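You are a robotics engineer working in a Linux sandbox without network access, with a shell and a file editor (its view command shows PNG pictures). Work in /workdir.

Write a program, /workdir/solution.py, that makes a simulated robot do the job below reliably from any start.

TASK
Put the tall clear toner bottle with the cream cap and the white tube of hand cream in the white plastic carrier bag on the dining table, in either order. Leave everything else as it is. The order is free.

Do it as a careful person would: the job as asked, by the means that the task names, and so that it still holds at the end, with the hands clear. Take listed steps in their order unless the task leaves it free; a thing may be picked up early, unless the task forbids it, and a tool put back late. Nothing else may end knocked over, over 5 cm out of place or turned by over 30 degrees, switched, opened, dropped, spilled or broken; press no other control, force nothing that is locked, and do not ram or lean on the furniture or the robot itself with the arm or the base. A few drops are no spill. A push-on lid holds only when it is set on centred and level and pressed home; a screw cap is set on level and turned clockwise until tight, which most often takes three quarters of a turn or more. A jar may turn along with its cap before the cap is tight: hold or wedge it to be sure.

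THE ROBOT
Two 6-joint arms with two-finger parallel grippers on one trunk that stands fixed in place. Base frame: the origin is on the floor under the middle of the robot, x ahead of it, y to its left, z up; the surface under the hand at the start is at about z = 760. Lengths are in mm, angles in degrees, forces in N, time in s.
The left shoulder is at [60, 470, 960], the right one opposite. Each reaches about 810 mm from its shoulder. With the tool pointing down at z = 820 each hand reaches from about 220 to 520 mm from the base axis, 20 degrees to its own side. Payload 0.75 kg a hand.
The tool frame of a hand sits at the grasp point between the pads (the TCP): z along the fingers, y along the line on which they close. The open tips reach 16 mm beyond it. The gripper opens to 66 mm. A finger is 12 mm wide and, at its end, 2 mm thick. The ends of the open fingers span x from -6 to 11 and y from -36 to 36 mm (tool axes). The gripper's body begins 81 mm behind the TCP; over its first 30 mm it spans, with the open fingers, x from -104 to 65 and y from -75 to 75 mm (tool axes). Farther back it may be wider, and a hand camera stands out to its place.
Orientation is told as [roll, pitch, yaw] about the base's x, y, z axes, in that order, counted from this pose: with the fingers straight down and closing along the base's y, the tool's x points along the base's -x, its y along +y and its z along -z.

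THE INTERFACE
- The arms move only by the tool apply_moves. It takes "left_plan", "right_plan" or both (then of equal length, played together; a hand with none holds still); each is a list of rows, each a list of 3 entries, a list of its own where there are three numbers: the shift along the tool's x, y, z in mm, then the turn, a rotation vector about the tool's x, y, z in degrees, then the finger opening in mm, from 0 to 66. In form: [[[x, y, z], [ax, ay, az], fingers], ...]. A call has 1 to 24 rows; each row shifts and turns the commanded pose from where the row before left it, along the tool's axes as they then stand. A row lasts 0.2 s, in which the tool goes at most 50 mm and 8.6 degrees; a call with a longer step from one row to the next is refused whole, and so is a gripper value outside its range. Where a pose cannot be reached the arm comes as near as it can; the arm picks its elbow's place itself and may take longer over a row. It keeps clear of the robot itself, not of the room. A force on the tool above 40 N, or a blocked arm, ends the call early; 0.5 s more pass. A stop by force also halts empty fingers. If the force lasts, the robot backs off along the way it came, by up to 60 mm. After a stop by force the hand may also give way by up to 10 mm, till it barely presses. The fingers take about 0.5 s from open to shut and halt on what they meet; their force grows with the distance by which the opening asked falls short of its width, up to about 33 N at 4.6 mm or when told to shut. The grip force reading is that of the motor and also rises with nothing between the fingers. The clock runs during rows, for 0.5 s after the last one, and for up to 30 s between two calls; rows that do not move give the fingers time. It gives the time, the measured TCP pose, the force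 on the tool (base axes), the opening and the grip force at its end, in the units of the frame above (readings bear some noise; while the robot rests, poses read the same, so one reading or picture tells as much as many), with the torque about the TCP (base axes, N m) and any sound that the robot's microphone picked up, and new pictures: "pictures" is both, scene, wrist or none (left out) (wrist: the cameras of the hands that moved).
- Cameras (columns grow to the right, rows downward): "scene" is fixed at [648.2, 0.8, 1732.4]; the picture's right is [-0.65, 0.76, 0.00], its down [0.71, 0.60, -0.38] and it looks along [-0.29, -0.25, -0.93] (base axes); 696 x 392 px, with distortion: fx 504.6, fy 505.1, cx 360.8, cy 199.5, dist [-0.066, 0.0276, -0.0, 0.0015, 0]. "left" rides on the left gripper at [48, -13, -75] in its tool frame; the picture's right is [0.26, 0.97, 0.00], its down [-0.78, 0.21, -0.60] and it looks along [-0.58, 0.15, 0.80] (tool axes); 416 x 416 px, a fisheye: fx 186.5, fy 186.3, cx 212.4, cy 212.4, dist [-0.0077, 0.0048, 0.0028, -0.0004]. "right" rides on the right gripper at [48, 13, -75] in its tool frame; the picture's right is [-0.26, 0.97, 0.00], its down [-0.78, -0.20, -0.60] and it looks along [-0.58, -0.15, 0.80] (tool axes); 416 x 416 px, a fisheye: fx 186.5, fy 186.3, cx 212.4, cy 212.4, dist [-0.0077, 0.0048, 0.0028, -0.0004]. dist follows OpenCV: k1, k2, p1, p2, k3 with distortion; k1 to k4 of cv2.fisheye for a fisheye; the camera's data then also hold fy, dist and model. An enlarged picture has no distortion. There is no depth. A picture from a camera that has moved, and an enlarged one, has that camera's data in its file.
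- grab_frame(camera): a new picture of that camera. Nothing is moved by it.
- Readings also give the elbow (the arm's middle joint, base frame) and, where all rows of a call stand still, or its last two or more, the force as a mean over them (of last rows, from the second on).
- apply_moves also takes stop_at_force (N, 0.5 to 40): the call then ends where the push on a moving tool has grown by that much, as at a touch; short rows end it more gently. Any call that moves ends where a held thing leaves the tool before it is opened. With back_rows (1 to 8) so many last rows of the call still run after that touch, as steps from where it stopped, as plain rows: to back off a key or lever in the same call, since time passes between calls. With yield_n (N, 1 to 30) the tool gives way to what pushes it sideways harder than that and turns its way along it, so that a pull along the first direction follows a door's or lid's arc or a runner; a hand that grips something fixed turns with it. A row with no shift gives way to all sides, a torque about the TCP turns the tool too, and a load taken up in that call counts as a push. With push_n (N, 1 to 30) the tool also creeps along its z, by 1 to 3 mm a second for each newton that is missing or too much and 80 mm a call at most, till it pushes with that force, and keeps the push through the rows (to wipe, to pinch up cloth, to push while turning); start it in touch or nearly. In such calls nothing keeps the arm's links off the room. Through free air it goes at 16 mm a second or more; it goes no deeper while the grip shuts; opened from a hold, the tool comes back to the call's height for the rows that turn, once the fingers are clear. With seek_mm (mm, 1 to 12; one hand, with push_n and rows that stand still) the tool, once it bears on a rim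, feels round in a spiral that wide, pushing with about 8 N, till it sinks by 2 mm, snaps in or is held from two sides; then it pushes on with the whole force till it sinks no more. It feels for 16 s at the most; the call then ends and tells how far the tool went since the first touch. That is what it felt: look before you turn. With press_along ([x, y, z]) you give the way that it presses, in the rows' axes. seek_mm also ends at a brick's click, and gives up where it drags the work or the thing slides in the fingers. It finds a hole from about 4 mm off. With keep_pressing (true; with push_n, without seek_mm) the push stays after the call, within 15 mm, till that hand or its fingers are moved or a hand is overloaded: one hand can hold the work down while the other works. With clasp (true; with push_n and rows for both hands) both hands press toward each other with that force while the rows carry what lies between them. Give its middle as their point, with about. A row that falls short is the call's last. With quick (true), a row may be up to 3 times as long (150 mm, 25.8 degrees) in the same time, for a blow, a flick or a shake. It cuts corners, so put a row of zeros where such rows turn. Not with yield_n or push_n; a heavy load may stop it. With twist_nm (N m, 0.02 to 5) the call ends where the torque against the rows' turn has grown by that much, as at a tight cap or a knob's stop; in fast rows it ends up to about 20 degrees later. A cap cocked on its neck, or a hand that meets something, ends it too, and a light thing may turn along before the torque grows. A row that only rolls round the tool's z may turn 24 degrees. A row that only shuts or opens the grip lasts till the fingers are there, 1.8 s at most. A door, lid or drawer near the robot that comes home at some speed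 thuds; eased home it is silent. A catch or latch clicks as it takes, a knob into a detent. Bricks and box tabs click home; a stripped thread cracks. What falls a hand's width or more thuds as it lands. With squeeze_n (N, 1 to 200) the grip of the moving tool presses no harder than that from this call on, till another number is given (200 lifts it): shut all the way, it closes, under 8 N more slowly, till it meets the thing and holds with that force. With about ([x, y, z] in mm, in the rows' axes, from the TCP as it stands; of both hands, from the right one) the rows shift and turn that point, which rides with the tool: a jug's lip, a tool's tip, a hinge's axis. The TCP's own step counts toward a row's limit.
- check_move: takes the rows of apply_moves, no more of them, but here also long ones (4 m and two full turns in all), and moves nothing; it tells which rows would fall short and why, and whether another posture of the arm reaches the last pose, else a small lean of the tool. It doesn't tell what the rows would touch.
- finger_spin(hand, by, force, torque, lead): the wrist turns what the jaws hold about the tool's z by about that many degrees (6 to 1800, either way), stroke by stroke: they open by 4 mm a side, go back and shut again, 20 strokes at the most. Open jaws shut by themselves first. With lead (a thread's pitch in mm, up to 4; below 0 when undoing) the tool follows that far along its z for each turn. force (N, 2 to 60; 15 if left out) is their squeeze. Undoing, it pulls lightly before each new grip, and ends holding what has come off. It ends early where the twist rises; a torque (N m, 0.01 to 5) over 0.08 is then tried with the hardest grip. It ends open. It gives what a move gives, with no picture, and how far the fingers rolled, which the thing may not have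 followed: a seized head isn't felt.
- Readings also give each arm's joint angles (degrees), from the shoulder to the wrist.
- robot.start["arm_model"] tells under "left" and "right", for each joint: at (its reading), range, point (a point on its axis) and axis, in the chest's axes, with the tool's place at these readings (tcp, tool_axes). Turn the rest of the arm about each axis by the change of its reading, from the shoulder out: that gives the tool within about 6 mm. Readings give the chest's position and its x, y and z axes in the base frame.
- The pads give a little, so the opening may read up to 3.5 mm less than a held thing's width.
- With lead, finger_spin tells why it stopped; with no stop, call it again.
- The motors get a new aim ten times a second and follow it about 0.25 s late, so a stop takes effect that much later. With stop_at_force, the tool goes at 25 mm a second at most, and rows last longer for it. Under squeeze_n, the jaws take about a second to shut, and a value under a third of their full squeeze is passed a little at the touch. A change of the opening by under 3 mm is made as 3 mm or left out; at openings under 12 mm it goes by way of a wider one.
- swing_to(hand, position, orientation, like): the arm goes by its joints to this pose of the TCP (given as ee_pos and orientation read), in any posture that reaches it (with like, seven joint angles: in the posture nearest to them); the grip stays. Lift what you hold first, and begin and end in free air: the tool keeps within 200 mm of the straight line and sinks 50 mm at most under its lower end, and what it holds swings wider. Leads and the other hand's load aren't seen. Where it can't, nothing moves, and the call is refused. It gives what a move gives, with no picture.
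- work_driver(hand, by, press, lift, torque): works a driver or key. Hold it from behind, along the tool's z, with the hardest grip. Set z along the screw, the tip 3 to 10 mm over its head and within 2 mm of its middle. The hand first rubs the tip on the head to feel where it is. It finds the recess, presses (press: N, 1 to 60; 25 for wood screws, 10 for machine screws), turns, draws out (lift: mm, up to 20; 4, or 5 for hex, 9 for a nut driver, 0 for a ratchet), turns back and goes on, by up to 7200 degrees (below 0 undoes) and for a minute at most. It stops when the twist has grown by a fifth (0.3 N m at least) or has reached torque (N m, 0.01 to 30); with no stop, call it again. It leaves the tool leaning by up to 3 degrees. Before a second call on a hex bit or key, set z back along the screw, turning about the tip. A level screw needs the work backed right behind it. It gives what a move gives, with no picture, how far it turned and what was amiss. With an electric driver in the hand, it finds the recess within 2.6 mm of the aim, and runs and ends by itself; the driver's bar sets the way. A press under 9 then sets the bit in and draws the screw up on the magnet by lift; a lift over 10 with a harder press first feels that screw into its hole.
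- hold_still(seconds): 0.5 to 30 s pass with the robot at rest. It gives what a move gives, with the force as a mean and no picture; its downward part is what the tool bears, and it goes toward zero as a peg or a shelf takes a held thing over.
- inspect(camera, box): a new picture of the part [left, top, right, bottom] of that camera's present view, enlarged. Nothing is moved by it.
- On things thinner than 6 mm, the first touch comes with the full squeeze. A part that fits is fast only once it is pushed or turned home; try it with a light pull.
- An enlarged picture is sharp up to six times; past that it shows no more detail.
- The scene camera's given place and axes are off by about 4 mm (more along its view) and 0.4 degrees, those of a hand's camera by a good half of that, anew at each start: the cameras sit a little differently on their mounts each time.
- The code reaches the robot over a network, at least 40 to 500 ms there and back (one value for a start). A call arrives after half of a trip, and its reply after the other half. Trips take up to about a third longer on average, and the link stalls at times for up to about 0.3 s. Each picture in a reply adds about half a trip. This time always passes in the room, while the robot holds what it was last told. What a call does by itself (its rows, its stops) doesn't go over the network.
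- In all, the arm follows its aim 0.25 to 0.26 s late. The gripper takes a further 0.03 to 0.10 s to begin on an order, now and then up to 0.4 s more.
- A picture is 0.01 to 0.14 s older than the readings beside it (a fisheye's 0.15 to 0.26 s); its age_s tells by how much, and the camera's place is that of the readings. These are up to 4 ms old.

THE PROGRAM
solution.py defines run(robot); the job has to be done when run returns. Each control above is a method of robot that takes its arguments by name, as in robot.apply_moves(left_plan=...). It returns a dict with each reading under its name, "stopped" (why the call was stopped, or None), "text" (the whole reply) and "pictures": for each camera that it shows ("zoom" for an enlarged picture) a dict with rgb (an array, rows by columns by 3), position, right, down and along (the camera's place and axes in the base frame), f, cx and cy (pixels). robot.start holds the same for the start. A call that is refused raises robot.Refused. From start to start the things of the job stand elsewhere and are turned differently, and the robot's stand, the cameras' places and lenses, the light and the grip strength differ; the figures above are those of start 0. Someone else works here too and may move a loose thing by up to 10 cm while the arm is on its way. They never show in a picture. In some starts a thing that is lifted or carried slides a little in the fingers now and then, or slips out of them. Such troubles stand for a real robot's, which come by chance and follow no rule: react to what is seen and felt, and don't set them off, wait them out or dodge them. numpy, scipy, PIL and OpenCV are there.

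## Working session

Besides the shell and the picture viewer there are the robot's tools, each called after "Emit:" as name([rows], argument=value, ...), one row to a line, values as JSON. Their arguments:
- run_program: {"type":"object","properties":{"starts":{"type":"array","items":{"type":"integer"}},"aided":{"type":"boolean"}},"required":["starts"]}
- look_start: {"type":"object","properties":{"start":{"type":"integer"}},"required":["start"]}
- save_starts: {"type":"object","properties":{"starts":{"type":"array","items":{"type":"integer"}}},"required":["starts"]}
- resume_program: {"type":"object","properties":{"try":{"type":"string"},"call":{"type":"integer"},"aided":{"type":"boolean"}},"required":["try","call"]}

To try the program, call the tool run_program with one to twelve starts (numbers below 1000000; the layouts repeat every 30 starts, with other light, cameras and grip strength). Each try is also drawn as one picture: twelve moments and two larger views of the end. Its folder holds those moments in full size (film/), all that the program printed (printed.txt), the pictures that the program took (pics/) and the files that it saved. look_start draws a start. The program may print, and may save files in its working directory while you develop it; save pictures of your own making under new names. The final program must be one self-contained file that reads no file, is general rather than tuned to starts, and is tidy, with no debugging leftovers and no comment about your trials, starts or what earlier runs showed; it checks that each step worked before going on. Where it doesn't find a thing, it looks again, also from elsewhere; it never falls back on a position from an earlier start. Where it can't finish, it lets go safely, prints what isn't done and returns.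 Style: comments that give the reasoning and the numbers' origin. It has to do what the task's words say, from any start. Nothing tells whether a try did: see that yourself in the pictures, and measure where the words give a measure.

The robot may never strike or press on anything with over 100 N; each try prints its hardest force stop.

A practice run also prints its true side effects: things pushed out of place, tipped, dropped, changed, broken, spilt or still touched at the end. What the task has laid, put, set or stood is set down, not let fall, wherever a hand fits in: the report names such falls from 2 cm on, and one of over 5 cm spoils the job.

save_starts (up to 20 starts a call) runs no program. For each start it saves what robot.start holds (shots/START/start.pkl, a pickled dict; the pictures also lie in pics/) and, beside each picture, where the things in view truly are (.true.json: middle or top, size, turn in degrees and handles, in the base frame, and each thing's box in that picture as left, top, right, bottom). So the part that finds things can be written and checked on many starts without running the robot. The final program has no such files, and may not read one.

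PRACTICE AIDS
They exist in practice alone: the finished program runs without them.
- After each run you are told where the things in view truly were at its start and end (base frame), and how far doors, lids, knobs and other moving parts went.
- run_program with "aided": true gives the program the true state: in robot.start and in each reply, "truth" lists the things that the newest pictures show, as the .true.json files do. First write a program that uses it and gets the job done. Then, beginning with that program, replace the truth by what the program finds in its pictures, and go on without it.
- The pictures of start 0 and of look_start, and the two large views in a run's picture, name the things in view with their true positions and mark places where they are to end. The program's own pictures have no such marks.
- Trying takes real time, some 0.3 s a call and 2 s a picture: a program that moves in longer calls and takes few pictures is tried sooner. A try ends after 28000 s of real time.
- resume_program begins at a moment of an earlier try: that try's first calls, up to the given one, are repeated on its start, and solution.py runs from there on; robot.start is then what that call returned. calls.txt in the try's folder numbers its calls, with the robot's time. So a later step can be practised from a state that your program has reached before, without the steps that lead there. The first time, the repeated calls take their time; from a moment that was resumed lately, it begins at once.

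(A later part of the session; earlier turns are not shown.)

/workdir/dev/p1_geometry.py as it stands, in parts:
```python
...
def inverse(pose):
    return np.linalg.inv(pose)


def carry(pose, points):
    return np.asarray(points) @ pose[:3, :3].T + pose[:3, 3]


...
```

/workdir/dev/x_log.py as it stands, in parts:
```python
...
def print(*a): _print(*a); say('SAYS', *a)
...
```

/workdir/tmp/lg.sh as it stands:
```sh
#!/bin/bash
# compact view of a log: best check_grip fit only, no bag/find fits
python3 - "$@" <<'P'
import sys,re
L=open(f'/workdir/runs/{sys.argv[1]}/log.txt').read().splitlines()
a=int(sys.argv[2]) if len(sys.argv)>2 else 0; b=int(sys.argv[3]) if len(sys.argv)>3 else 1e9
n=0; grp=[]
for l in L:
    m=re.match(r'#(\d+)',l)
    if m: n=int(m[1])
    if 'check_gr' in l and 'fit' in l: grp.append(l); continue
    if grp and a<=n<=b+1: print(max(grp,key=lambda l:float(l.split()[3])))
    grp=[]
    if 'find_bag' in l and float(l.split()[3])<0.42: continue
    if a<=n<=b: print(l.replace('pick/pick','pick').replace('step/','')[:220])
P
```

```bash
cd /workdir && bash tmp/lg.sh 015_start4
```

```text
#1 t3 park/travel l11 w66.0 [405 406 1090] d[-66 -304 -45] F18 ton[558 -20 859]t0 han[452 84 830]t0 pla[694 -247 806]
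#2 t6 park/travel l8 w66.0 [303 563 1095] d[97 -156 -1] F16
#3 t9 park/travel r11 w66.0 [375 -371 1097] d[-111 252 -10] F19
#4 t12 park/travel r10 w66.0 [302 -561 1095] d[71 191 8] F17
     fit survey/find_bag car 0.76 moved [0 3 0] err [-4 10 0]
     fit survey/find_bag car 0.49 moved [-24 -1 0] err [2 21 0]
     fit survey/find ton 0.81 moved [2 0 0] err [-6 10 0]
     fit survey/find han 0.79 moved [1 -1 0] err [-6 10 0]
PICK right hand cream tube [446 94 760] standing angle 70 h 57 across 55 q [56 54 79 0 -23 0] cost 0.16
#8 t22 take_bea/travel r11 w66.0 [554 -290 1066] d[-255 -270 33] F20
     fit take_bea/sight car 0.54 moved [-7 -3 -4] err [-11 7 -4]
     cal right [ 0.7 -0.1  0.  -1.5 -0.6 -0.5] [1.9 3.3 0.2]
#10 t26 take_bea/travel r11 w66.0 [334 -110 1033] d[224 -169 37] F16
#11 t27 take_bea/travel r1 w66.0 [310 -105 1030] d[21 -9 10] F16
     fit take_bea/confirm_ han 0.85 moved [-1 0 0] err [-7 10 0]
     fit take_bea/sight han 0.58 moved [7 -15 -5] err [1 -5 -5]
     cal right [ 1.9 -0.1 -0.1 -4.4 -0.9 -0.5] [-4.2  9.5  0.4]
#14 t32 pick/travel r11 w66.0 [383 16 898] d[-99 -105 140] F16
#15 t34 pick/travel r3 w66.0 [397 26 850] d[-13 -8 46] F14
     fit pick/confirm_ han 0.85 moved [-1 0 0] err [-7 10 0]
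     fit pick/sight han 0.64 moved [-2 1 0] err [-8 11 0]
     cal right [ 1.8 -0.1 -0.1 -4.1 -1.  -0.8] [-4.7  8.9  0.3]
#18 t36 pick r2 w66.0 [409 41 843] d[-9 -16 5] F18
     fit pick/sight han 0.65 moved [1 0 1] err [-7 10 1]
#20 t39 pick r2 w66.0 [424 60 834] d[-12 -18 5] F19
     fit pick/sight han 0.57 moved [1 -1 0] err [-6 9 2]
#22 t41 pick r3 w66.0 [447 96 818] d[-23 -33 12] F22
#23 t44 pick r3 w37.1 [447 97 816] d[1 0 -2] F17
#24 t45 pick/withdraw r3 w37.4 [445 96 832] d[4 2 -17] F23 han[451 84 830]t1
#25 t47 pick/withdraw r2 w35.4 [448 96 857] d[-1 0 -1] F23 han[456 86 854]t1
     fit pick/check_gr han 0.41 moved [11 -1 7] s 70 off [0 -1 0] ang 19 err [-7 9 3]
#27 t52 lay_in_b/travel r11 w33.3 [469 74 1061] d[-10 15 -179] F11 han[476 67 1057]t9
#28 t55 lay_in_b/travel r11 w33.0 [541 -104 1063] d[-64 171 31] F9 han[546 -113 1057]t41
#29 t58 lay_in_b/travel r11 w33.0 [526 -307 1099] d[18 193 -8] F11 han[529 -315 1093]t53
#30 t61 lay_in_b/travel r12 w0.0 [568 -294 1053] d[-45 -16 68] F16 han[556 -253 786]t84 pla[682 -252 794] heard: thud stopped in row 5 (right hand): the held thing left the tool; the commanded pose is now the measured on
SAYS Looking again, because the right arm stopped in row 5 (right hand): the held thing left the tool; the commanded pose is now the measured one.
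SAYS Looking again, because the hand cream tube is not in the fingers.
#31 t64 park/travel r11 w0.0 [476 -465 1088] d[92 165 -39] F20 han[552 -254 785]t86 pla[681 -250 791]
#32 t67 park/travel r11 w0.0 [326 -551 1101] d[143 79 -9] F16
#33 t69 park/travel r2 w0.0 [298 -554 1099] d[24 6 3] F14
     fit survey/find_bag car 0.45 moved [1 0 0] err [0 10 0]
     fit survey/find_bag car 0.45 moved [-8 -3 0] err [0 10 0]
     fit survey/find ton 0.80 moved [2 0 0] err [-6 10 0]
     fit survey/find han 0.42 moved [2 3 0] err [-325 57 45]
     fit survey/find han 0.32 moved [2 -6 0] err [110 248 45]
     fit survey/find han 0.19 moved [0 -2 0] err [53 -233 45]
     fit survey/find han 0.36 moved [3 1 0] err [-324 -50 45]
     fit survey/find han 0.33 moved [0 -4 0] err [-327 -205 -15]
     fit survey/find han 0.28 moved [-5 -4 0] err [93 -200 -15]
     fit survey/find han 0.32 moved [-5 0 0] err [-327 -196 -15]
     fit survey/find han 0.40 moved [0 -3 0] err [18 516 -15]
     fit survey/find han 0.39 moved [3 -3 0] err [-233 516 -15]
     fit survey/find han 0.28 moved [-2 -1 0] err [92 -201 -15]
PICK right toner bottle [552 -10 760] standing angle 75 h 99 across 78 q [53 53 74 69 -42 -51] cost 1.23
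#46 t90 pick r3 w66.0 [295 -553 1098] d[0 2 1] F5
#47 t94 take_bea/travel r11 w66.0 [427 -361 1059] d[-130 -182 44] F8
#48 t96 take_bea/travel r8 w66.0 [395 -158 1049] d[27 -193 2] F8
     fit take_bea/confirm_ ton 0.87 moved [0 0 0] err [-6 9 0]
     fit take_bea/sight ton 0.35 moved [0 -2 1] err [-5 7 1]
     cal right [ 1.8 -0.1 -0.1 -4.1 -1.  -0.9] [-4.8  9.4  0.3]
#51 t101 pick/travel r11 w66.0 [455 -18 989] d[-72 -129 55] F16
#52 t104 pick/travel r7 w66.0 [473 -32 886] d[-15 21 105] F18
     fit pick/confirm_ ton 0.86 moved [0 0 0] err [-6 9 0]
     fit pick/sight ton 0.29 moved [0 3 0] err [-5 13 0]
     cal right [ 1.7 -0.1  0.1 -4.  -1.3 -1.2] [-5.6  8.7  0.3]
#55 t107 pick r2 w66.0 [489 -24 879] d[-19 -7 4] F18
     fit pick/sight ton 0.34 moved [0 0 2] err [-6 10 2]
#57 t109 pick r2 w66.0 [511 -18 873] d[-25 -2 0] F19
     fit pick/sight ton 0.25 moved [-1 1 0] err [-6 11 3]
#59 t112 pick r4 w66.0 [556 -9 861] d[-45 -6 7] F23
#60 t113 pick r3 w42.2 [556 -8 860] d[-3 3 -4] F17 ton[556 -20 859]t0
#61 t115 pick/withdraw r3 w42.2 [555 -11 873] d[-1 5 -15] F26 ton[555 -23 871]t2
#62 t116 pick/withdraw r2 w42.2 [554 -8 901] d[-2 3 -3] F25 ton[555 -21 900]t1
     fit pick/check_gr ton 0.18 moved [1 -2 -2] s 99 off [2 0 -6] ang 16 err [-6 11 1]
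#64 t121 lay_in_b/travel r11 w42.2 [572 21 972] d[-22 -25 -48] F9 ton[573 8 970]t17
#65 t124 lay_in_b/travel r13 w42.2 [580 -8 979] d[-4 29 26] F11 ton[582 -22 980]t43
#66 t128 lay_in_b/travel r11 w42.2 [601 -138 968] d[-13 127 48] F11 ton[602 -149 970]t56
#67 t131 lay_in_b/travel r11 w42.2 [616 -309 1017] d[-8 170 -15] F29 ton[616 -316 1020]t50
#68 t132 lay_in_b/travel r3 w42.2 [647 -302 972] d[-29 -8 44] F29 ton[647 -309 974]t50
     fit lay_in_b/check_gr ton 0.19 moved [-8 -2 -2] s 90 off [1 -1 -4] ang 14 err [-2 2 5]
#70 t136 lay_in_b r8 w42.2 [655 -294 870] d[-5 -5 100] F8 ton[655 -302 872]t50
#71 t137 lay_in_b r1 w42.2 [648 -293 860] d[3 0 3] F10 ton[648 -301 862]t50 pla[681 -250 790]
#72 t139 lay_in_b r3 w42.2 [639 -260 842] d[4 -32 12] F28 ton[640 -269 846]t59 han[552 -246 785]t86 pla[678 -215 790]
#73 t141 lay_in_b r3 w42.2 [637 -225 827] d[1 -30 13] F28 ton[638 -234 830]t67 han[560 -224 785]t86 pla[674 -161 789]
#74 t142 lay_in_b r3 w42.2 [636 -201 817] d[-1 -19 8] F5 ton[637 -211 819]t76 han[560 -221 785]t86 pla[673 -155 789]
#75 t143 lay_in_b r1 w42.2 [636 -205 813] d[-2 4 -4] F3 ton[638 -215 816]t76 pla[672 -155 788]
#76 t145 lay_in_b r4 w42.2 [635 -207 791] d[-6 1 10] F8 ton[637 -219 794]t88 han[553 -229 785]t85 pla[655 -161 789]
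#77 t146 lay_in_b r1 w42.2 [636 -208 785] d[-7 -2 -10] F15 ton[638 -220 789]t89 han[551 -231 783]t87 pla[650 -164 787]
#78 t148 lay_in_b/let_go r3 w55.1 [637 -208 788] d[-9 -2 -19] F9 ton[638 -220 784]t90 han[546 -231 783]t87 pla[648 -166 785]
#79 t149 let_go/withdraw r2 w55.4 [631 -212 788] d[-2 1 -18] F25 ton[633 -223 784]t90 han[541 -233 783]t87 pla[643 -168 785]
#80 t150 let_go/withdraw r2 w55.8 [627 -214 788] d[-2 0 0] F29 ton[631 -223 784]t90 han[537 -233 783]t87 pla[641 -169 785]
#81 t152 let_go/withdraw r3 w56.1 [621 -223 832] d[6 11 -25] F26 ton[632 -223 784]t90 han[541 -229 782]t88 pla[641 -169 784]
#82 t154 let_go/withdraw r4 w56.1 [603 -240 886] d[19 17 -38] F24 ton[633 -223 784]t90 han[543 -227 780]t90 pla[641 -168 784]
     fit lay_in_b ton 0.34 moved [-8 -5 -4] err [-5 9 1]
#84 t158 park/travel r11 w56.1 [558 -324 1071] d[47 79 -170] F26
#85 t161 park/travel r11 w56.1 [434 -488 1098] d[118 157 -17] F18
#86 t164 park/travel r9 w56.1 [298 -555 1098] d[130 65 6] F16
     fit survey/find_bag car 0.55 moved [2 1 0] err [-9 19 0]
     fit survey/find han 0.40 moved [2 3 0] err [-316 30 50]
     fit survey/find han 0.40 moved [1 -1 0] err [78 446 50]
     fit survey/find han 0.37 moved [0 3 0] err [-318 160 50]
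     fit survey/find han 0.29 moved [1 -1 0] err [-317 206 50]
     fit survey/find han 0.28 moved [-5 -4 0] err [102 -227 -10]
     fit survey/find han 0.31 moved [-5 -1 0] err [-318 -200 -10]
     fit survey/find han 0.34 moved [0 -4 0] err [-318 -231 -10]
     fit survey/find han 0.40 moved [1 -3 0] err [27 489 -10]
     fit survey/find han 0.35 moved [6 -3 0] err [-213 489 -10]
SAYS Looking again, because nothing is to be seen.
     fit survey/find_bag car 0.53 moved [4 1 0] err [-7 19 0]
     fit survey/find_bag car 0.54 moved [1 0 0] err [-8 19 0]
     fit survey/find han 0.40 moved [2 3 0] err [-316 30 50]
     fit survey/find han 0.18 moved [1 7 0] err [63 -251 50]
     fit survey/find han 0.37 moved [1 -1 0] err [78 446 50]
     fit survey/find han 0.35 moved [-1 3 0] err [-319 160 50]
     fit survey/find han 0.33 moved [0 -3 0] err [-318 -230 -10]
     fit survey/find han 0.29 moved [0 1 0] err [101 -227 -10]
     fit survey/find han 0.32 moved [-5 -2 0] err [-318 -225 -10]
     fit survey/find han 0.37 moved [2 -3 0] err [-225 489 -10]
     fit survey/find han 0.41 moved [1 -3 0] err [28 489 -10]
SAYS Looking again, because nothing is to be seen.
     fit survey/find_bag car 0.52 moved [6 2 0] err [-5 20 0]
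     fit survey/find_bag car 0.53 moved [3 1 0] err [-5 20 0]
     fit survey/find han 0.41 moved [1 3 0] err [-317 30 50]
     fit survey/find han 0.38 moved [1 -1 0] err [78 446 50]
     fit survey/find han 0.18 moved [1 7 0] err [63 -251 50]
     fit survey/find han 0.36 moved [3 0 0] err [-315 -78 50]
     fit survey/find han 0.34 moved [0 -3 0] err [-318 -231 -10]
     fit survey/find han 0.27 moved [-5 -4 0] err [102 -227 -10]
     fit survey/find han 0.42 moved [1 -3 0] err [27 489 -10]
     fit survey/find han 0.33 moved [0 -1 0] err [-318 -225 -10]
     fit survey/find han 0.38 moved [2 -3 0] err [-225 489 -10]
SAYS Looking again, because nothing is to be seen.
     fit survey/find_bag car 0.52 moved [4 0 0] err [-7 18 0]
     fit survey/find_bag car 0.53 moved [-2 1 0] err [-7 20 0]
     fit survey/find han 0.43 moved [2 -2 0] err [-316 30 50]
     fit survey/find han 0.37 moved [0 2 0] err [-318 159 50]
     fit survey/find han 0.36 moved [3 0 0] err [-315 -78 50]
     fit survey/find han 0.18 moved [-1 -1 0] err [61 -259 50]
     fit survey/find han 0.30 moved [0 1 0] err [101 -227 -10]
     fit survey/find han 0.34 moved [0 -4 0] err [-318 -231 -10]
     fit survey/find han 0.42 moved [1 -3 0] err [27 489 -10]
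     fit survey/find han 0.30 moved [-5 -2 0] err [-318 -200 -10]
SAYS Looking again, because nothing is to be seen.
     fit survey/find_bag car 0.54 moved [-1 -1 0] err [-12 17 0]
     fit survey/find_bag car 0.54 moved [1 -2 0] err [-6 18 0]
     fit survey/find han 0.41 moved [2 3 0] err [-316 30 50]
     fit survey/find han 0.36 moved [-1 3 0] err [-319 160 50]
     fit survey/find han 0.39 moved [1 -1 0] err [78 446 50]
     fit survey/find han 0.35 moved [3 0 0] err [-315 -78 50]
     fit survey/find han 0.29 moved [0 1 0] err [101 -227 -10]
     fit survey/find han 0.33 moved [0 -4 0] err [-318 -232 -10]
     fit survey/find han 0.42 moved [0 -3 0] err [26 489 -10]
     fit survey/find han 0.31 moved [-5 -2 0] err [-318 -220 -10]
SAYS Looking again, because nothing is to be seen.
SAYS Not in the bag: hand cream tube
```

```bash
cd /workdir && bash tmp/lg.sh 015_start7; ls runs/015_start7 runs/015_start7/film
```

```text
#1 t3 park/travel l11 w65.9 [406 354 1089] d[-122 -292 -46] F19 ton[281 61 859]t0 han[357 -64 830]t0 pla[644 -297 806]
#2 t6 park/travel l10 w65.9 [305 562 1096] d[97 -206 -3] F15
#3 t9 park/travel r11 w65.9 [342 -495 1103] d[-11 238 11] F15
#4 t10 park/travel r4 w65.9 [302 -562 1096] d[36 68 11] F15
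     fit survey/find_bag car 0.76 moved [1 0 0] err [2 -3 0]
     fit survey/find ton 0.74 moved [0 0 0] err [4 -6 0]
     fit survey/find han 0.77 moved [1 1 0] err [4 -5 0]
PICK right hand cream tube [361 -69 760] standing angle 60 h 56 across 87 q [46 31 122 -34 -37 17] cost 0.69
#8 t18 take_bea/travel r10 w65.9 [552 -329 1087] d[-253 -231 13] F19
     fit take_bea/sight car 0.75 moved [1 -9 -2] err [3 -12 -2]
     cal right [-0.5 -0.  -0.   1.5 -0.1 -0.1] [0.6 1.4 0.1]
#10 t22 take_bea/travel r11 w65.9 [376 -217 1079] d[178 -108 10] F17
#11 t24 take_bea/travel r7 w65.9 [254 -214 1042] d[120 -4 43] F13
     fit take_bea/confirm_ han 0.90 moved [0 0 0] err [4 -5 0]
     fit take_bea/sight han 0.65 moved [-4 0 2] err [0 -5 2]
     cal right [-0.7 -0.  -0.   1.8  0.1  0. ] [2.6 1.6 0.1]
#14 t29 pick/travel r15 w65.9 [358 -151 918] d[-97 -67 127] F7
#15 t31 pick/travel r5 w65.9 [336 -136 868] d[23 -14 43] F7
     fit pick/confirm_ han 0.89 moved [0 0 0] err [4 -5 0]
     fit pick/sight han 0.45 moved [-9 11 -6] err [-5 6 -6]
     cal right [-1.4 -0.1 -0.1  3.1  0.1 -0.2] [ 2.8 -1.4  0.4]
#18 t34 pick r3 w65.9 [337 -124 846] d[4 -22 18] F12
#19 t34 pick r1 w65.9 [340 -119 847] d[-2 -2 -6] F13
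     fit pick/sight han 0.40 moved [1 1 0] err [6 -1 -4]
#21 t36 pick r2 w65.9 [350 -99 836] d[-8 -19 9] F12
     fit pick/sight han 0.41 moved [2 1 0] err [8 0 -4]
#23 t38 pick r4 w65.9 [365 -64 812] d[-15 -34 20] F14
#24 t41 pick r3 w33.2 [366 -62 811] d[0 2 -2] F10 han[356 -63 830]t0
#25 t43 pick/withdraw r3 w33.2 [364 -62 837] d[0 2 -28] F17 han[356 -64 857]t1
#26 t44 pick/withdraw r1 w33.2 [365 -62 852] d[0 1 -1] F19 han[356 -64 871]t1
     fit pick/check_gr han 0.41 moved [-2 1 -5] s 52 off [3 2 -6] ang 25 err [7 -2 0]
#28 t48 lay_in_b/travel r11 w31.9 [362 -64 954] d[0 4 -88] F8 han[353 -68 971]t1
#29 t50 lay_in_b/travel r11 w31.2 [573 -187 979] d[-216 120 -12] F18 han[562 -187 994]t13
#30 t54 lay_in_b/travel r11 w31.2 [596 -313 937] d[-25 131 41] F22 han[591 -312 951]t38
#31 t55 lay_in_b/travel r5 w31.2 [575 -335 928] d[24 24 10] F19 han[573 -337 942]t49
     fit lay_in_b/check_gr han 0.35 moved [1 -2 2] s 58 off [2 0 -5] ang 25 err [3 -5 -2]
#33 t59 lay_in_b r7 w31.2 [577 -328 839] d[-1 -9 88] F6 han[575 -329 853]t49 pla[644 -297 805]
#34 t60 lay_in_b r3 w31.2 [570 -302 820] d[7 -27 14] F6 han[568 -305 834]t59
#35 t62 lay_in_b r4 w31.2 [565 -279 805] d[5 -24 12] F7 han[564 -285 817]t70 pla[642 -296 803]
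#36 t63 lay_in_b r4 w31.2 [565 -276 780] d[1 -6 23] F7 han[564 -284 788]t83 pla[640 -297 801]
#37 t64 lay_in_b/let_go r3 w45.2 [564 -275 777] d[-2 -2 -4] F10 han[571 -283 785]t86 pla[639 -296 800]
#38 t66 let_go/withdraw r2 w45.2 [558 -280 778] d[5 3 -5] F8 han[563 -285 785]t85 pla[633 -300 800]
#39 t67 let_go/withdraw r2 w45.2 [564 -280 798] d[0 -1 -1] F9 han[564 -285 785]t85
#40 t68 let_go/withdraw r3 w45.2 [570 -293 825] d[1 14 -6] F8
#41 t70 let_go/withdraw r5 w45.2 [576 -321 881] d[-1 25 -33] F9
     fit lay_in_b han 0.33 moved [1 -3 -1] err [5 -5 0]
#43 t74 park/travel r11 w45.2 [505 -403 1072] d[73 82 -171] F26
#44 t76 park/travel r11 w45.2 [387 -524 1100] d[114 123 -19] F17
#45 t78 park/travel r6 w45.2 [305 -562 1097] d[78 41 7] F15
     fit survey/find_bag car 0.71 moved [-1 0 0] err [1 -5 0]
     fit survey/find_bag car 0.66 moved [39 5 0] err [1 -5 0]
     fit survey/find_bag car 0.70 moved [-12 -5 0] err [1 -6 0]
     fit survey/find ton 0.74 moved [0 0 0] err [4 -6 0]
PICK right toner bottle [285 55 760] standing angle 75 h 99 across 7 q [54 40 103 -58 -51 32] cost 1.08
#48 t84 pick r3 w65.9 [303 -562 1096] d[-1 1 4] F11
#49 t87 take_bea/travel r11 w65.9 [361 -358 1050] d[-61 -207 50] F15
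#50 t90 take_bea/travel r11 w65.9 [225 -154 1035] d[139 -206 16] F13
#51 t91 take_bea/travel r1 w65.9 [204 -142 1035] d[19 -12 5] F13
     fit take_bea/confirm_ ton 0.88 moved [0 0 0] err [4 -6 0]
     fit take_bea/sight ton 0.48 moved [2 1 -5] err [6 -5 -5]
     cal right [-1.4 -0.1 -0.2  3.2  0.  -0.3] [ 1.6 -2.   0.4]
#54 t95 pick/travel r11 w65.9 [311 -48 993] d[-101 -99 49] F11
#55 t98 pick/travel r10 w65.9 [296 -29 886] d[20 -13 109] F12
     fit pick/confirm_ ton 0.87 moved [0 0 0] err [4 -6 0]
     fit pick/sight ton 0.49 moved [4 2 -3] err [7 -3 -3]
     cal right [-1.4 -0.2 -0.   3.2 -0.2 -0.4] [ 0.9 -3.3  0.5]
#58 t100 pick r2 w65.9 [293 -9 876] d[0 -20 8] F14
     fit pick/sight ton 0.45 moved [0 0 0] err [5 -4 -1]
#60 t102 pick r2 w65.9 [293 17 869] d[0 -24 3] F13
     fit pick/sight ton 0.41 moved [0 0 -1] err [5 -4 -2]
#62 t104 pick r4 w65.9 [283 59 856] d[7 -40 10] F16
#63 t106 pick r3 w42.8 [285 60 856] d[-2 1 -4] F16 ton[279 61 859]t0
#64 t107 pick/withdraw r3 w42.6 [283 59 873] d[0 2 -20] F20 ton[278 61 875]t1
#65 t108 pick/withdraw r2 w42.6 [286 61 897] d[-3 0 -4] F19 ton[281 62 900]t1
     fit pick/check_gr ton 0.27 moved [-7 3 0] s 92 off [0 1 -1] ang 14 err [4 -2 4]
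#67 t114 lay_in_b/travel r19 w40.3 [584 -97 990] d[-310 149 -82] F9 ton[560 -93 938]t10
#68 t117 lay_in_b/travel r11 w40.3 [613 -275 1029] d[-35 182 -10] F9 ton[586 -247 983]t25
#69 t120 lay_in_b/travel r11 w40.1 [547 -379 1071] d[63 105 -14] F25 ton[534 -334 1033]t34
#70 t122 lay_in_b/travel r4 w40.1 [603 -367 972] d[-53 -12 99] F28 ton[590 -322 933]t34
     fit lay_in_b/check_gr ton 0.26 moved [0 1 28] s 152 off [7 -1 -12] ang 31 err [4 -5 3]
SAYS Looking again, because the toner bottle has slipped in the fingers.
     fit recover/check_gr ton 0.37 moved [-22 -1 -3] s 152 off [7 0 -12] ang 31 err [4 -5 3]
#73 t129 stand/travel r11 w0.0 [559 -434 1052] d[47 67 -79] F4 ton[510 -292 784]t90 han[583 -283 773]t98 pla[622 -304 790] heard: thud stopped in row 11 (right hand): the held thing left the tool; the commanded pose is n
SAYS Looking again, because the right arm stopped in row 11 (right hand): the held thing left the tool; the commanded pose is now the measured one.
SAYS Looking again, because the toner bottle is not in the fingers.
#74 t132 park/travel r11 w0.0 [399 -552 1092] d[160 123 -37] F16 han[584 -283 773]t98 pla[622 -304 789]
#75 t134 park/travel r6 w0.0 [305 -566 1099] d[93 16 -4] F14
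     fit survey/find_bag car 0.49 moved [-2 1 0] err [-4 -5 0]
     fit survey/find_bag car 0.47 moved [-16 -4 0] err [-4 -5 0]
     fit survey/find ton 0.18 moved [-2 5 0] err [64 415 76]
     fit survey/find ton 0.11 moved [1 4 0] err [-299 -341 76]
     fit survey/find ton 0.19 moved [-4 3 0] err [32 -62 76]
     fit survey/find ton 0.16 moved [3 2 0] err [64 -243 76]
     fit survey/find ton 0.16 moved [-8 -3 0] err [-227 408 76]
     fit survey/find ton 0.11 moved [-6 6 0] err [-345 -429 76]
     fit survey/find ton 0.35 moved [3 -1 0] err [-316 -21 0]
     fit survey/find ton 0.42 moved [-1 2 0] err [-321 -2 0]
     fit survey/find ton 0.34 moved [-2 -2 0] err [-316 409 0]
     fit survey/find ton 0.31 moved [3 0 0] err [-317 -99 0]
     fit survey/find ton 0.34 moved [3 2 0] err [-316 238 0]
     fit survey/find ton 0.32 moved [4 5 0] err [-315 301 0]
SAYS Looking again, because nothing is to be seen.
     fit survey/find_bag car 0.49 moved [-2 1 0] err [-4 -5 0]
     fit survey/find_bag car 0.49 moved [0 -1 0] err [-4 -5 0]
     fit survey/find ton 0.11 moved [4 4 0] err [-301 -340 76]
     fit survey/find ton 0.19 moved [-2 5 0] err [64 415 76]
     fit survey/find ton 0.18 moved [-4 3 0] err [32 -62 76]
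     fit survey/find ton 0.18 moved [2 -3 0] err [-228 408 76]
     fit survey/find ton 0.17 moved [-2 2 0] err [64 -243 76]
     fit survey/find ton 0.18 moved [1 -2 0] err [6 78 76]
     fit survey/find ton 0.35 moved [3 -1 0] err [-316 -20 0]
     fit survey/find ton 0.38 moved [-2 -1 0] err [-321 -81 0]
     fit survey/find ton 0.41 moved [-1 0 0] err [-321 -19 0]
     fit survey/find ton 0.34 moved [4 -5 0] err [-315 231 0]
     fit survey/find ton 0.37 moved [-1 2 0] err [-320 368 0]
     fit survey/find ton 0.34 moved [3 1 0] err [-316 -199 0]
SAYS Looking again, because nothing is to be seen.
     fit survey/find_bag car 0.49 moved [0 3 0] err [-2 -3 0]
     fit survey/find_bag car 0.49 moved [0 0 0] err [-4 -5 0]
     fit survey/find ton 0.19 moved [-1 4 0] err [64 415 76]
     fit survey/find ton 0.10 moved [7 10 0] err [-302 -340 76]
     fit survey/find ton 0.17 moved [-3 -2 0] err [-228 408 76]
     fit survey/find ton 0.19 moved [-4 3 0] err [31 -62 76]
     fit survey/find ton 0.18 moved [-2 1 0] err [64 -243 76]
     fit survey/find ton 0.13 moved [1 1 0] err [-249 -348 76]
     fit survey/find ton 0.35 moved [3 -1 0] err [-316 -20 0]
     fit survey/find ton 0.43 moved [-1 2 0] err [-321 -3 0]
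     fit survey/find ton 0.33 moved [3 1 0] err [-317 -198 0]
     fit survey/find ton 0.33 moved [4 4 0] err [-315 240 0]
     fit survey/find ton 0.31 moved [3 2 0] err [-316 -118 0]
     fit survey/find ton 0.39 moved [-1 0 0] err [-321 146 0]
SAYS Looking again, because nothing is to be seen.
     fit survey/find_bag car 0.50 moved [-2 1 0] err [-4 -5 0]
     fit survey/find_bag car 0.50 moved [-2 -2 0] err [-4 -5 0]
     fit survey/find ton 0.18 moved [4 4 0] err [64 415 76]
     fit survey/find ton 0.13 moved [1 -1 0] err [-304 -340 76]
     fit survey/find ton 0.19 moved [-4 3 0] err [31 -62 76]
     fit survey/find ton 0.18 moved [-2 1 0] err [64 -243 76]
     fit survey/find ton 0.14 moved [0 1 0] err [-249 -349 76]
     fit survey/find ton 0.10 moved [-6 11 0] err [-350 -428 76]
     fit survey/find ton 0.35 moved [3 -2 0] err [-316 -21 0]
     fit survey/find ton 0.42 moved [-2 1 0] err [-321 -3 0]
     fit survey/find ton 0.31 moved [3 -5 0] err [-316 -104 0]
     fit survey/find ton 0.33 moved [3 2 0] err [-316 237 0]
     fit survey/find ton 0.38 moved [-2 0 0] err [-321 60 0]
     fit survey/find ton 0.32 moved [4 2 0] err [-316 298 0]
SAYS Looking again, because nothing is to be seen.
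SAYS Not in the bag: toner bottle
runs/015_start7:
calls.txt
film
film.png
log.pkl
log.txt
pics
printed.txt
solution.py

runs/015_start7/film:
00_0s.png
01_18s.png
02_34s.png
03_48s.png
04_65s.png
05_79s.png
06_95s.png
07_114s.png
08_134s.png
09_150s.png
10_178s.png
11_197s.png
```

```bash
cd /workdir && ls runs; cat runs/015_start4/printed.txt | tail -5; cat tmp/lib.py; for r in runs/01[2-5]_start*; do echo "== $r"; grep -E "^PICK|lay_in_b/travel|stand/travel|pick/withdraw|check_gr" $r/log.txt | grep -v "fit" | awk '/^PICK/{printf "\n%s %s %s a%s across %s: ", $2,$3,$4,$(NF-13),$(NF-9)} /^#/{printf "%s:%s ", $2,$5}'; echo; done
```

```text
002_start1
004_start0
005_start0
005_start10
005_start12
005_start13
005_start14
005_start18
005_start22
005_start23
005_start24
005_start4
005_start6
005_start8
006_start5
007_start5
008_start5
009_start10
009_start17
009_start7
010_start10
010_start17
010_start5
010_start7
011_start12
011_start17
011_start7
012_start17
013_start17
014_start15
014_start17
014_start20
014_start7
015_start11
015_start15
015_start17
015_start20
015_start4
015_start7
Looking again, because nothing is to be seen.
Looking again, because nothing is to be seen.
Looking again, because nothing is to be seen.
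Looking again, because nothing is to be seen.
Not in the bag: hand cream tube
import pickle, sys, time, json, glob, os
src=''.join(open('/workdir/dev/'+f).read() for f in sorted(os.listdir('/workdir/dev')) if f[0]=='p' and f.endswith('.py'))
exec(compile(src,'parts','exec'))
np.set_printoptions(precision=1, suppress=True, linewidth=170)
def tpose(T, sh):
    t = T[sh.name]
    if sh is BOTTLE and 'toner bottle cap' in T:
        a = unit(np.array(T['toner bottle cap']['centre']) - t['centre']); return frame(np.array(t['centre']) - 99 * a, a, X if abs(a[0]) < .9 else Y)
    return shift(np.array(t['centre']) - sh.length / 2 * Z) @ turn(Z, t['yaw'])
def draw(pic, items, text='', gain=1.3):
    im=np.clip(pic.rgb[...,::-1]*gain,0,255).astype(np.uint8).copy()
    for sh,pose,col in items:
        pts=pic.project(carry(pose,sh.contour(pic,pose,100)[0]))
        for u in pts: cv2.circle(im,(int(round(u[0])),int(round(u[1]))),1,col,-1)
    for i,t in enumerate(text.split('\n')): cv2.putText(im,t,(3,14+15*i),0,0.45,(0,255,255),1)
    return im
def sheet(ims,cols,out='/workdir/tmp/a.png',scale=1):
    h=max(i.shape[0] for i in ims); w=max(i.shape[1] for i in ims)
    M=np.zeros(((len(ims)+cols-1)//cols*h,cols*w,3),np.uint8)
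    for k,i in enumerate(ims): M[k//cols*h:k//cols*h+i.shape[0],k%cols*w:k%cols*w+i.shape[1]]=i
    if scale!=1: M=cv2.resize(M,None,fx=scale,fy=scale,interpolation=cv2.INTER_AREA)
    cv2.imwrite(out,M)
== runs/012_start17

== runs/013_start17

== runs/014_start15

right toner bottle a60 across 35: t28:w42.4 t29:w42.4 
== runs/014_start17

right hand cream a70 across 51: t29:w36.4 t31:w22.0 t34:w21.8 
right hand cream a70 across 89: t75:w33.4 t76:w33.4 t78:w33.4 t80:w33.4 t82:w33.4 t84:w32.0 t85:w32.0 
right toner bottle a60 across 19: t129:w44.8 t130:w44.8 t134:w44.8 
right toner bottle a60 across 40: t169:w44.8 t170:w44.8 t172:w44.8 t174:w44.8 t176:w44.8 t177:w44.8 t178:w44.8 
== runs/014_start20

left toner bottle a75 across 13: t28:w45.0 t30:w45.0 t32:w45.0 t34:w44.8 t40:w43.7 t42:w43.5 
right toner bottle a75 across 40: t85:w42.6 t86:w42.6 t88:w42.6 t89:w42.6 t90:w42.6 t92:w42.6 t92:w42.6 
== runs/014_start7

right hand cream a60 across 87: t34:w30.0 t35:w26.0 t38:w26.0 
right hand cream a70 across 88: t80:w32.1 t81:w32.1 t84:w32.1 t86:w32.1 t88:w30.8 t90:w30.8 
right toner bottle a75 across 7: t132:w42.4 t133:w42.4 t136:w41.6 t138:w41.6 t140:w41.6 t142:w41.6 
== runs/015_start11

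right toner bottle a60 across 43: t38:w44.9 t39:w44.9 t43:w44.9 t46:w44.9 t48:w44.9 t51:w44.9 t53:w44.9 
left hand cream a70 across 17: t110:w42.1 t114:w42.1 t116:w42.1 t120:w42.1 t122:w42.1 
right hand cream a70 across 81: t170:w32.5 t171:w32.5 t175:w32.5 t178:w32.5 t180:w32.5 t183:w32.5 
== runs/015_start15

right toner bottle a60 across 35: t37:w42.9 t38:w42.9 t43:w42.9 t46:w42.9 t49:w42.9 t52:w42.9 
right hand cream a70 across 58: t105:w34.0 t106:w34.0 t111:w34.0 t114:w33.8 t117:w33.8 
== runs/015_start17

right hand cream a70 across 51: t36:w37.2 t37:w37.2 t42:w36.4 t44:w36.4 t48:w36.4 t50:w36.4 
right toner bottle a60 across 18: t101:w44.8 t102:w44.8 t105:w44.8 t108:w44.8 t111:w44.8 t113:w44.8 
== runs/015_start20

left toner bottle a75 across 13: t43:w45.1 t43:w45.1 t47:w45.1 t50:w45.1 t54:w45.1 t56:w45.1 
right toner bottle a75 across 35: t104:w42.6 t105:w42.6 t109:w42.4 t112:w42.4 t114:w42.4 t117:w42.4 
left hand cream a70 across 33: t171:w40.8 t172:w40.8 t176:w40.8 t178:w40.8 
right hand cream a70 across 44: t226:w36.8 t227:w36.8 t231:w36.8 t232:w36.8 t232:w36.8 
right hand cream a70 across 47: t283:w37.1 t284:w37.1 t288:w37.1 t290:w37.1 t293:w37.1 t295:w37.1 
== runs/015_start4

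right hand cream a70 across 55: t45:w37.4 t47:w35.4 t52:w33.3 t55:w33.0 t58:w33.0 t61:w0.0 
right toner bottle a75 across 78: t115:w42.2 t116:w42.2 t121:w42.2 t124:w42.2 t128:w42.2 t131:w42.2 t132:w42.2 
== runs/015_start7

right hand cream a60 across 87: t43:w33.2 t44:w33.2 t48:w31.9 t50:w31.2 t54:w31.2 t55:w31.2 
right toner bottle a75 across 7: t107:w42.6 t108:w42.6 t114:w40.3 t117:w40.3 t120:w40.1 t122:w40.1 t129:w0.0 grep: runs/012_start17/log.txt: No such file or directory
grep: runs/013_start17/log.txt: No such file or directory
```

View /workdir/runs/015_start4/film.png

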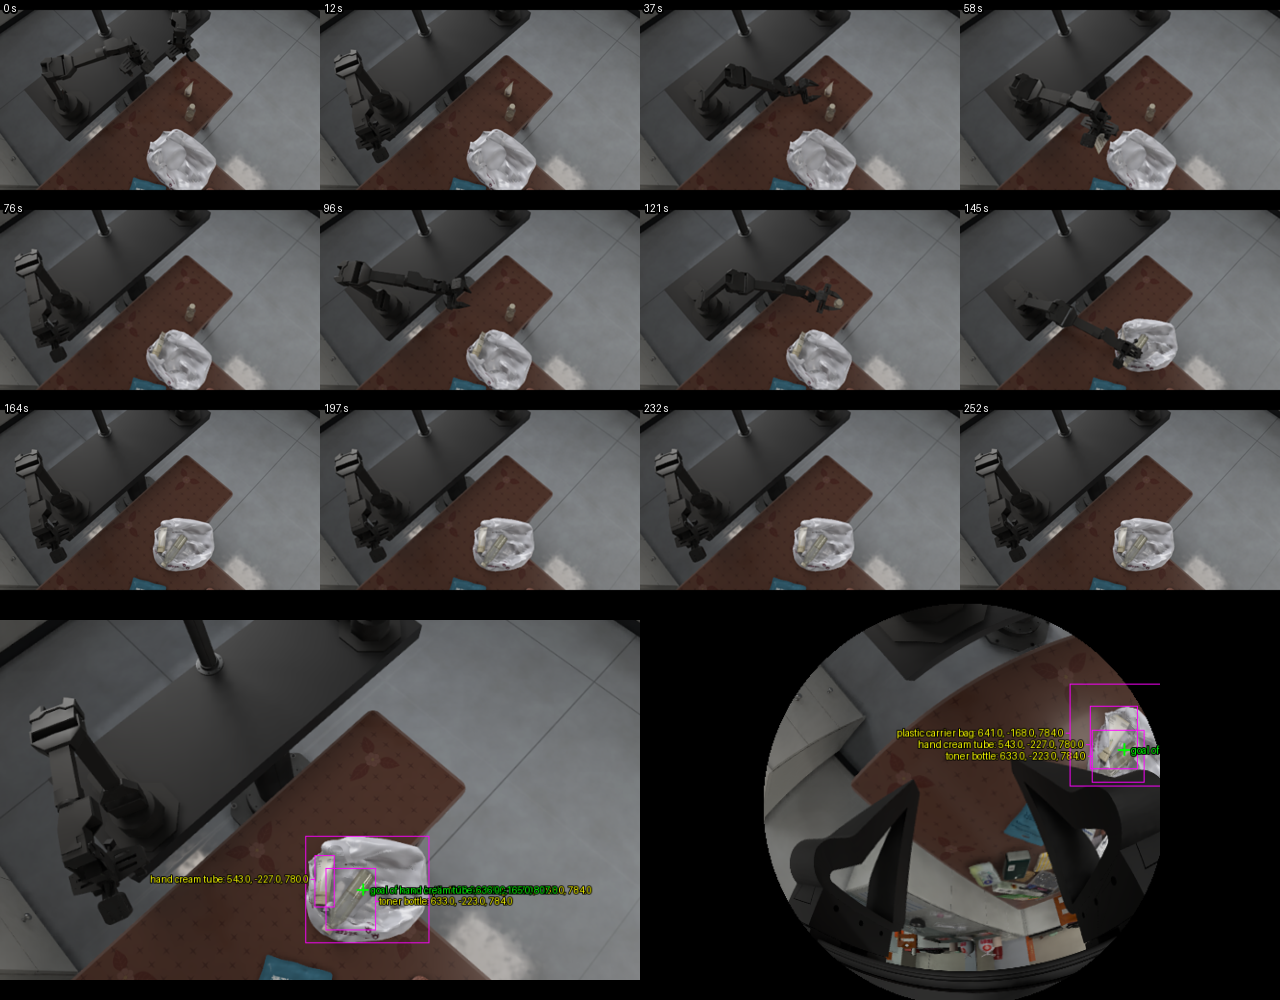

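```bash
cd /workdir && sed -n 20,34p runs/015_start4/calls.txt | cut -c1-400; python3 - <<'P'
exec(open('/workdir/tmp/lib.py').read())
for run in ['015_start4','015_start7']:
    L=pickle.load(open(f'runs/{run}/log.pkl','rb'))
    for n,who,h,q,pose,w,T,F in L['calls']:
        if (run[-1]=='4' and 22<=n<=30) or (run[-1]=='7' and (23<=n<=31 or 63<=n<=73)):
            nm='hand cream tube' if n<40 else 'toner bottle'
            t=T[nm]
            print(run,n,q,w,'in tool',carry(inverse(pose),t['centre']),t.get('tilt'),t.get('yaw'),'g in tool',-pose[2,:3]*100)
P
```

```text
20 38.6 s apply_moves
21 39.0 s grab_frame
22 40.9 s apply_moves
23 43.9 s apply_moves
24 45.4 s apply_moves
25 46.7 s apply_moves
26 47.3 s grab_frame
27 52.0 s apply_moves
28 55.2 s apply_moves
29 58.3 s apply_moves
30 60.9 s apply_moves
31 64.0 s apply_moves
32 67.2 s apply_moves
33 68.6 s apply_moves
34 69.1 s grab_frame
015_start4 22 [ 52.9  53.2  80.4   2.  -22.4   2.5] 66.0 in tool [ -8.9 -11.1 -10.7] 0 -89.0 g in tool [93.9 -0.1 34.3]
015_start4 23 [ 52.9  53.5  80.    1.7 -22.1   2.6] 37.1 in tool [-10.2 -11.5 -12.1] 0 -90.0 g in tool [93.8  0.2 34.6]
015_start4 24 [ 52.9  50.7  81.    0.2 -18.9   4. ] 37.4 in tool [  4.1 -12.   -5.2] 1 -91.0 g in tool [92.9 -0.  36.9]
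015_start4 25 [ 52.9  48.   81.6   3.  -18.2   1.8] 35.4 in tool [  4.4 -11.6  -2.1] 1 -95.0 g in tool [93.8 -0.1 34.6]
015_start4 27 [50.5 30.3 66.4  4.7 22.5  6.6] 33.3 in tool [  3.5 -10.7   0.7] 9 -106.0 g in tool [87.7 -9.9 47. ]
015_start4 28 [36.8 25.5 61.8 -4.  56.7 48.8] 33.0 in tool [ -3.  -10.8   4.8] 41 -143.0 g in tool [ 50.5 -35.   78.9]
015_start4 29 [ 23.1  20.8  56.5 -12.7  92.3  90.9] 33.0 in tool [-6.8 -2.2  8. ] 53 159.0 g in tool [ 28.2 -20.2  93.8]
015_start4 30 [ 22.4  28.   54.3 -12.7  85.3  93. ] 0.0 in tool [115.1 -58.5 237.2] 84 39.0 g in tool [ 27.7 -24.1  93. ]
015_start7 23 [ 47.5  32.7 121.6 -35.6 -37.2  16. ] 65.9 in tool [-13.9   7.7 -12. ] 0 -115.0 g in tool [86.8 -0.2 49.6]
015_start7 24 [ 47.7  32.8 121.2 -35.7 -36.6  16.4] 33.2 in tool [-13.9   8.5 -13.3] 0 -115.0 g in tool [86.6 -0.4 50. ]
015_start7 25 [ 47.8  27.7 121.5 -40.9 -31.5  22.3] 33.2 in tool [-14.2   7.3 -14.3] 1 -114.0 g in tool [85.4 -0.6 52. ]
015_start7 26 [ 47.7  25.6 122.  -41.5 -31.3  22.8] 33.2 in tool [-13.7   7.6 -13.9] 1 -114.0 g in tool [86.5  0.2 50.2]
015_start7 28 [ 47.8   9.8 118.6 -81.1 -19.3  65.6] 31.9 in tool [-10.3   7.1 -15. ] 1 -113.0 g in tool [84.8 -0.6 53.1]
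015_start7 29 [ 36.5  20.3  93.7 -53.2  23.3  78.2] 31.2 in tool [ -4.2   3.9 -17.5] 13 -176.0 g in tool [ 76.5 -22.4  60.4]
015_start7 30 [ 25.1  32.7  69.5 -25.4  65.2  91. ] 31.2 in tool [ -2.7  -0.8 -14.8] 38 131.0 g in tool [ 36.8 -19.4  90.9]
015_start7 31 [ 19.8  38.9  57.3 -12.5  85.1  96.6] 31.2 in tool [ -3.5  -2.  -13.5] 49 103.0 g in tool [16.3  0.5 98.7]
015_start7 63 [ 55.6  41.1 102.3 -60.6 -50.4  32.3] 42.8 in tool [-2.9  5.6  0.9] 0 90.0 g in tool [96.6 -0.7 25.8]
015_start7 64 [ 55.5  38.2 102.3 -65.1 -48.3  37.5] 42.6 in tool [-2.9  4.9  1.5] 1 91.0 g in tool [95.9 -1.8 28.4]
015_start7 65 [ 55.4  35.4 102.4 -65.8 -47.7  38.6] 42.6 in tool [-3.5  4.6  0.9] 1 91.0 g in tool [96.4  0.3 26.4]
015_start7 67 [ 41.3  28.8  81.5 -53.7  18.   66.5] 40.3 in tool [56.9  4.7  9.1] 10 16.0 g in tool [ 85.1 -13.   51. ]
015_start7 68 [ 31.6  27.8  67.  -40.9  61.1  78.8] 40.3 in tool [59.7  0.8  9.5] 25 -33.0 g in tool [ 66.  -18.5  72.8]
015_start7 69 [ 22.3  27.7  52.4 -28.9  99.1  90.8] 40.1 in tool [58.8 -0.8 14.4] 34 -77.0 g in tool [42.7 -3.9 90.3]
015_start7 70 [ 21.5  42.   46.8 -28.8  91.2  93.9] 40.1 in tool [58.6 -0.6 14.7] 34 -78.0 g in tool [43.1 -3.5 90.2]
015_start7 73 [ 13.5  18.1  70.7 -22.8  78.2  68. ] 0.0 in tool [237.5  26.7 192.6] 90 26.0 g in tool [39.4 -7.6 91.6]
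```

```bash
cd /workdir && cat > tmp/slip.py <<'P'
# per carry: true in-hand drift of the thing's centre, call by call
exec(open('/workdir/tmp/lib.py').read())
for run in sys.argv[1:]:
    run=run.replace('runs/','')
    L=pickle.load(open(f'/workdir/runs/{run}/log.pkl','rb')); times={int(l.split()[0]):float(l.split()[1]) for l in open(f'/workdir/runs/{run}/calls.txt') if l[0].isdigit()}
    cur=None; prevw=66
    for n,who,h,q,pose,w,T,F in L['calls']:
        if cur is None and who[-1]=='pick' and w<55 and prevw>60:
            nm=min(('toner bottle','hand cream tube'),key=lambda k:np.linalg.norm(pose[:3,3]-T[k]['centre']))
            cur=(nm,carry(inverse(pose),T[nm]['centre']),times[n]); print(f'\n{run} {h[0]} {nm[:4]} w{w}:',end=' ')
        elif cur is not None:
            if 'let_go' in who or w>55: cur=None
            else:
                d=carry(inverse(pose),T[cur[0]]['centre'])-cur[1]
                print(f"{times[n]-cur[2]:.0f}s({d[0]:.0f},{d[2]:.0f})"+(f"w{w:.0f}" if abs(w-prevw)>.7 else ''),end=' ')
                if w<2: cur=None
        prevw=w
print()
P
python3 tmp/slip.py runs/014_start* runs/015_start*
```

```text
014_start15 r tone w42.4: 1s(-1,0) 2s(0,0) 
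014_start17 r hand w36.4: 1s(1,0) 3s(34,14)w22 7s(33,14) 9s(33,14) 10s(34,14) 11s(34,14) 12s(37,13)w21 
014_start17 r hand w33.4: 1s(0,-0) 2s(0,-0) 4s(0,1) 6s(5,-0) 8s(7,-4) 10s(12,-8)w32 11s(10,-8) 13s(10,-8) 14s(9,-8) 15s(9,-8) 16s(9,-7) 18s(9,-7) 18s(8,-7) 20s(9,-5) 21s(9,-3) 22s(9,-3) 
014_start17 r tone w44.8: 1s(-1,1) 2s(1,1) 6s(2,-2) 8s(5,-1) 9s(5,-1) 10s(5,-0) 11s(5,-1) 12s(6,-0) 
014_start17 r tone w44.8: 1s(1,0) 2s(-1,0) 4s(-1,0) 6s(8,-1) 7s(7,-4) 9s(9,-7) 10s(9,-7) 12s(9,-6) 13s(9,-7) 14s(9,-7) 16s(7,-6) 17s(8,-7) 18s(7,-5) 19s(9,-3) 21s(9,-3) 22s(8,-1) 
014_start20 l tone w45.1: 1s(-0,-0) 3s(1,-0) 5s(-0,0) 7s(1,-3) 13s(1,-6)w44 14s(4,-7) 16s(4,-7) 17s(4,-8) 18s(4,-8) 19s(2,-8) 20s(-11,-10) 
014_start20 r tone w42.6: 1s(1,-1) 2s(1,-1) 4s(1,0) 5s(3,-0) 7s(8,-2) 8s(10,-6) 9s(9,-4) 11s(10,-5) 13s(10,-5) 14s(8,-4) 15s(9,-2) 16s(8,-2) 17s(8,-2) 18s(6,0) 
014_start7 r hand w33.6: 1s(23,14)w30 3s(24,16)w26 6s(25,14) 8s(25,14) 10s(25,15) 11s(25,14) 
014_start7 r hand w32.1: 1s(1,-1) 2s(0,-1) 5s(0,-2) 7s(4,-0) 9s(9,-1)w31 11s(7,0) 13s(7,-0) 15s(8,0) 16s(8,-1) 17s(7,-0) 19s(7,1) 20s(8,2) 
014_start7 r tone w42.4: 1s(-1,-0) 2s(0,-0) 5s(2,-4)w42 7s(7,-7) 9s(9,-9) 11s(10,-7) 12s(8,-7) 15s(9,-8) 16s(10,-7) 18s(9,-6) 19s(9,-6) 20s(9,-5) 22s(9,-4) 22s(9,-4) 
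015_start11 r tone w44.9: 1s(-1,-1) 2s(-1,1) 6s(-5,1) 9s(-8,2) 12s(-5,2) 14s(3,2) 17s(9,1) 20s(8,1) 20s(7,0) 22s(8,2) 22s(8,1) 24s(8,2) 25s(6,3) 25s(7,3) 27s(7,4) 
015_start11 l hand w42.1: 1s(0,-0) 5s(1,1) 8s(1,5) 12s(3,7) 14s(3,7) 15s(3,7) 17s(3,7) 18s(3,7) 18s(3,7) 19s(3,7) 20s(3,7) 
015_start11 r hand w32.5: 1s(1,-1) 2s(0,-0) 6s(1,-1) 9s(4,-5) 12s(11,-10) 14s(13,-12) 16s(13,-11) 18s(12,-12) 19s(13,-12) 20s(13,-10) 22s(13,-8) 23s(13,-7) 
015_start15 r tone w42.9: 1s(0,-0) 2s(-1,-0) 7s(0,-2) 10s(1,-0) 13s(1,0) 16s(3,1) 18s(4,1) 20s(3,1) 21s(4,1) 22s(3,1) 23s(3,1) 24s(2,-0) 26s(4,0) 27s(3,-0) 28s(3,-0) 
015_start15 r hand w34.0: 1s(-0,-1) 2s(0,-0) 8s(2,1) 11s(2,2) 14s(3,0) 17s(4,1) 17s(4,-0) 19s(4,-1) 20s(3,1) 22s(3,-0) 
015_start17 r hand w37.2: 1s(1,1) 2s(1,-0) 7s(3,-1)w36 10s(7,-5) 13s(9,-8) 15s(7,-6) 17s(7,-7) 19s(6,-7) 20s(6,-5) 22s(6,-3) 23s(5,-2) 
015_start17 r tone w44.8: 1s(-0,-0) 2s(0,0) 5s(2,1) 8s(6,-3) 11s(12,-7) 13s(12,-2) 15s(12,-1) 18s(11,-1) 18s(11,-2) 20s(10,1) 21s(10,3) 22s(10,4) 24s(9,5) 24s(9,4) 
015_start20 l tone w45.1: 1s(-0,0) 2s(-0,-0) 6s(1,1) 8s(2,-1) 13s(7,-8) 14s(7,-8) 16s(7,-9) 18s(6,-8) 18s(7,-8) 19s(6,-9) 20s(6,-8) 20s(6,-8) 21s(6,-8) 
015_start20 r tone w42.6: 1s(-1,-0) 2s(0,0) 6s(-0,1) 9s(6,-2) 12s(9,-5) 14s(9,-4) 16s(8,-5) 18s(8,-5) 19s(8,-5) 20s(8,-5) 21s(7,-2) 22s(6,-1) 23s(6,-1) 25s(5,-0) 25s(5,-1) 26s(4,-0) 
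015_start20 l hand w41.0: 1s(-1,0) 2s(0,0) 6s(-1,-1) 7s(-1,-0) 10s(0,-1) 10s(-1,-1) 11s(-1,-1) 12s(-1,-1) 13s(-0,-1) 13s(-1,-1) 14s(-2,-0) 
015_start20 r hand w37.0: 1s(1,-1) 2s(1,-1) 6s(2,1) 7s(3,0) 7s(3,0) 11s(1,-0) 12s(1,-1) 14s(0,-1) 14s(1,-1) 15s(1,-1) 16s(1,-0) 17s(0,-1) 17s(1,-0) 18s(-0,0) 
015_start20 r hand w37.1: 1s(1,0) 2s(1,-0) 6s(3,1) 9s(5,-0) 11s(7,-3) 14s(7,-3) 15s(7,-3) 17s(6,-4) 18s(6,-2) 20s(6,-0) 21s(5,1) 
015_start4 r hand w37.1: 2s(14,7) 3s(15,10)w35 8s(14,13)w33 11s(7,17) 14s(3,20) 17s(125,249)w0 
015_start4 r tone w42.2: 2s(1,0) 3s(-0,1) 7s(-2,-3) 11s(-7,-6) 14s(-8,-2) 17s(-9,2) 19s(-9,3) 23s(-10,3) 24s(-10,3) 26s(-11,1) 27s(-11,0) 29s(-12,-1) 30s(-12,-1) 32s(-12,-4) 33s(-13,-4) 
015_start7 r hand w33.2: 1s(-0,-1) 2s(0,-1) 6s(4,-2)w32 9s(10,-4) 12s(11,-2) 14s(10,-0) 17s(11,-1) 19s(11,-0) 20s(11,1) 22s(10,3) 
015_start7 r tone w42.8: 1s(0,1) 2s(-1,-0) 8s(60,8)w40 11s(63,9) 14s(62,14) 16s(62,14) 23s(240,192)w0 
```

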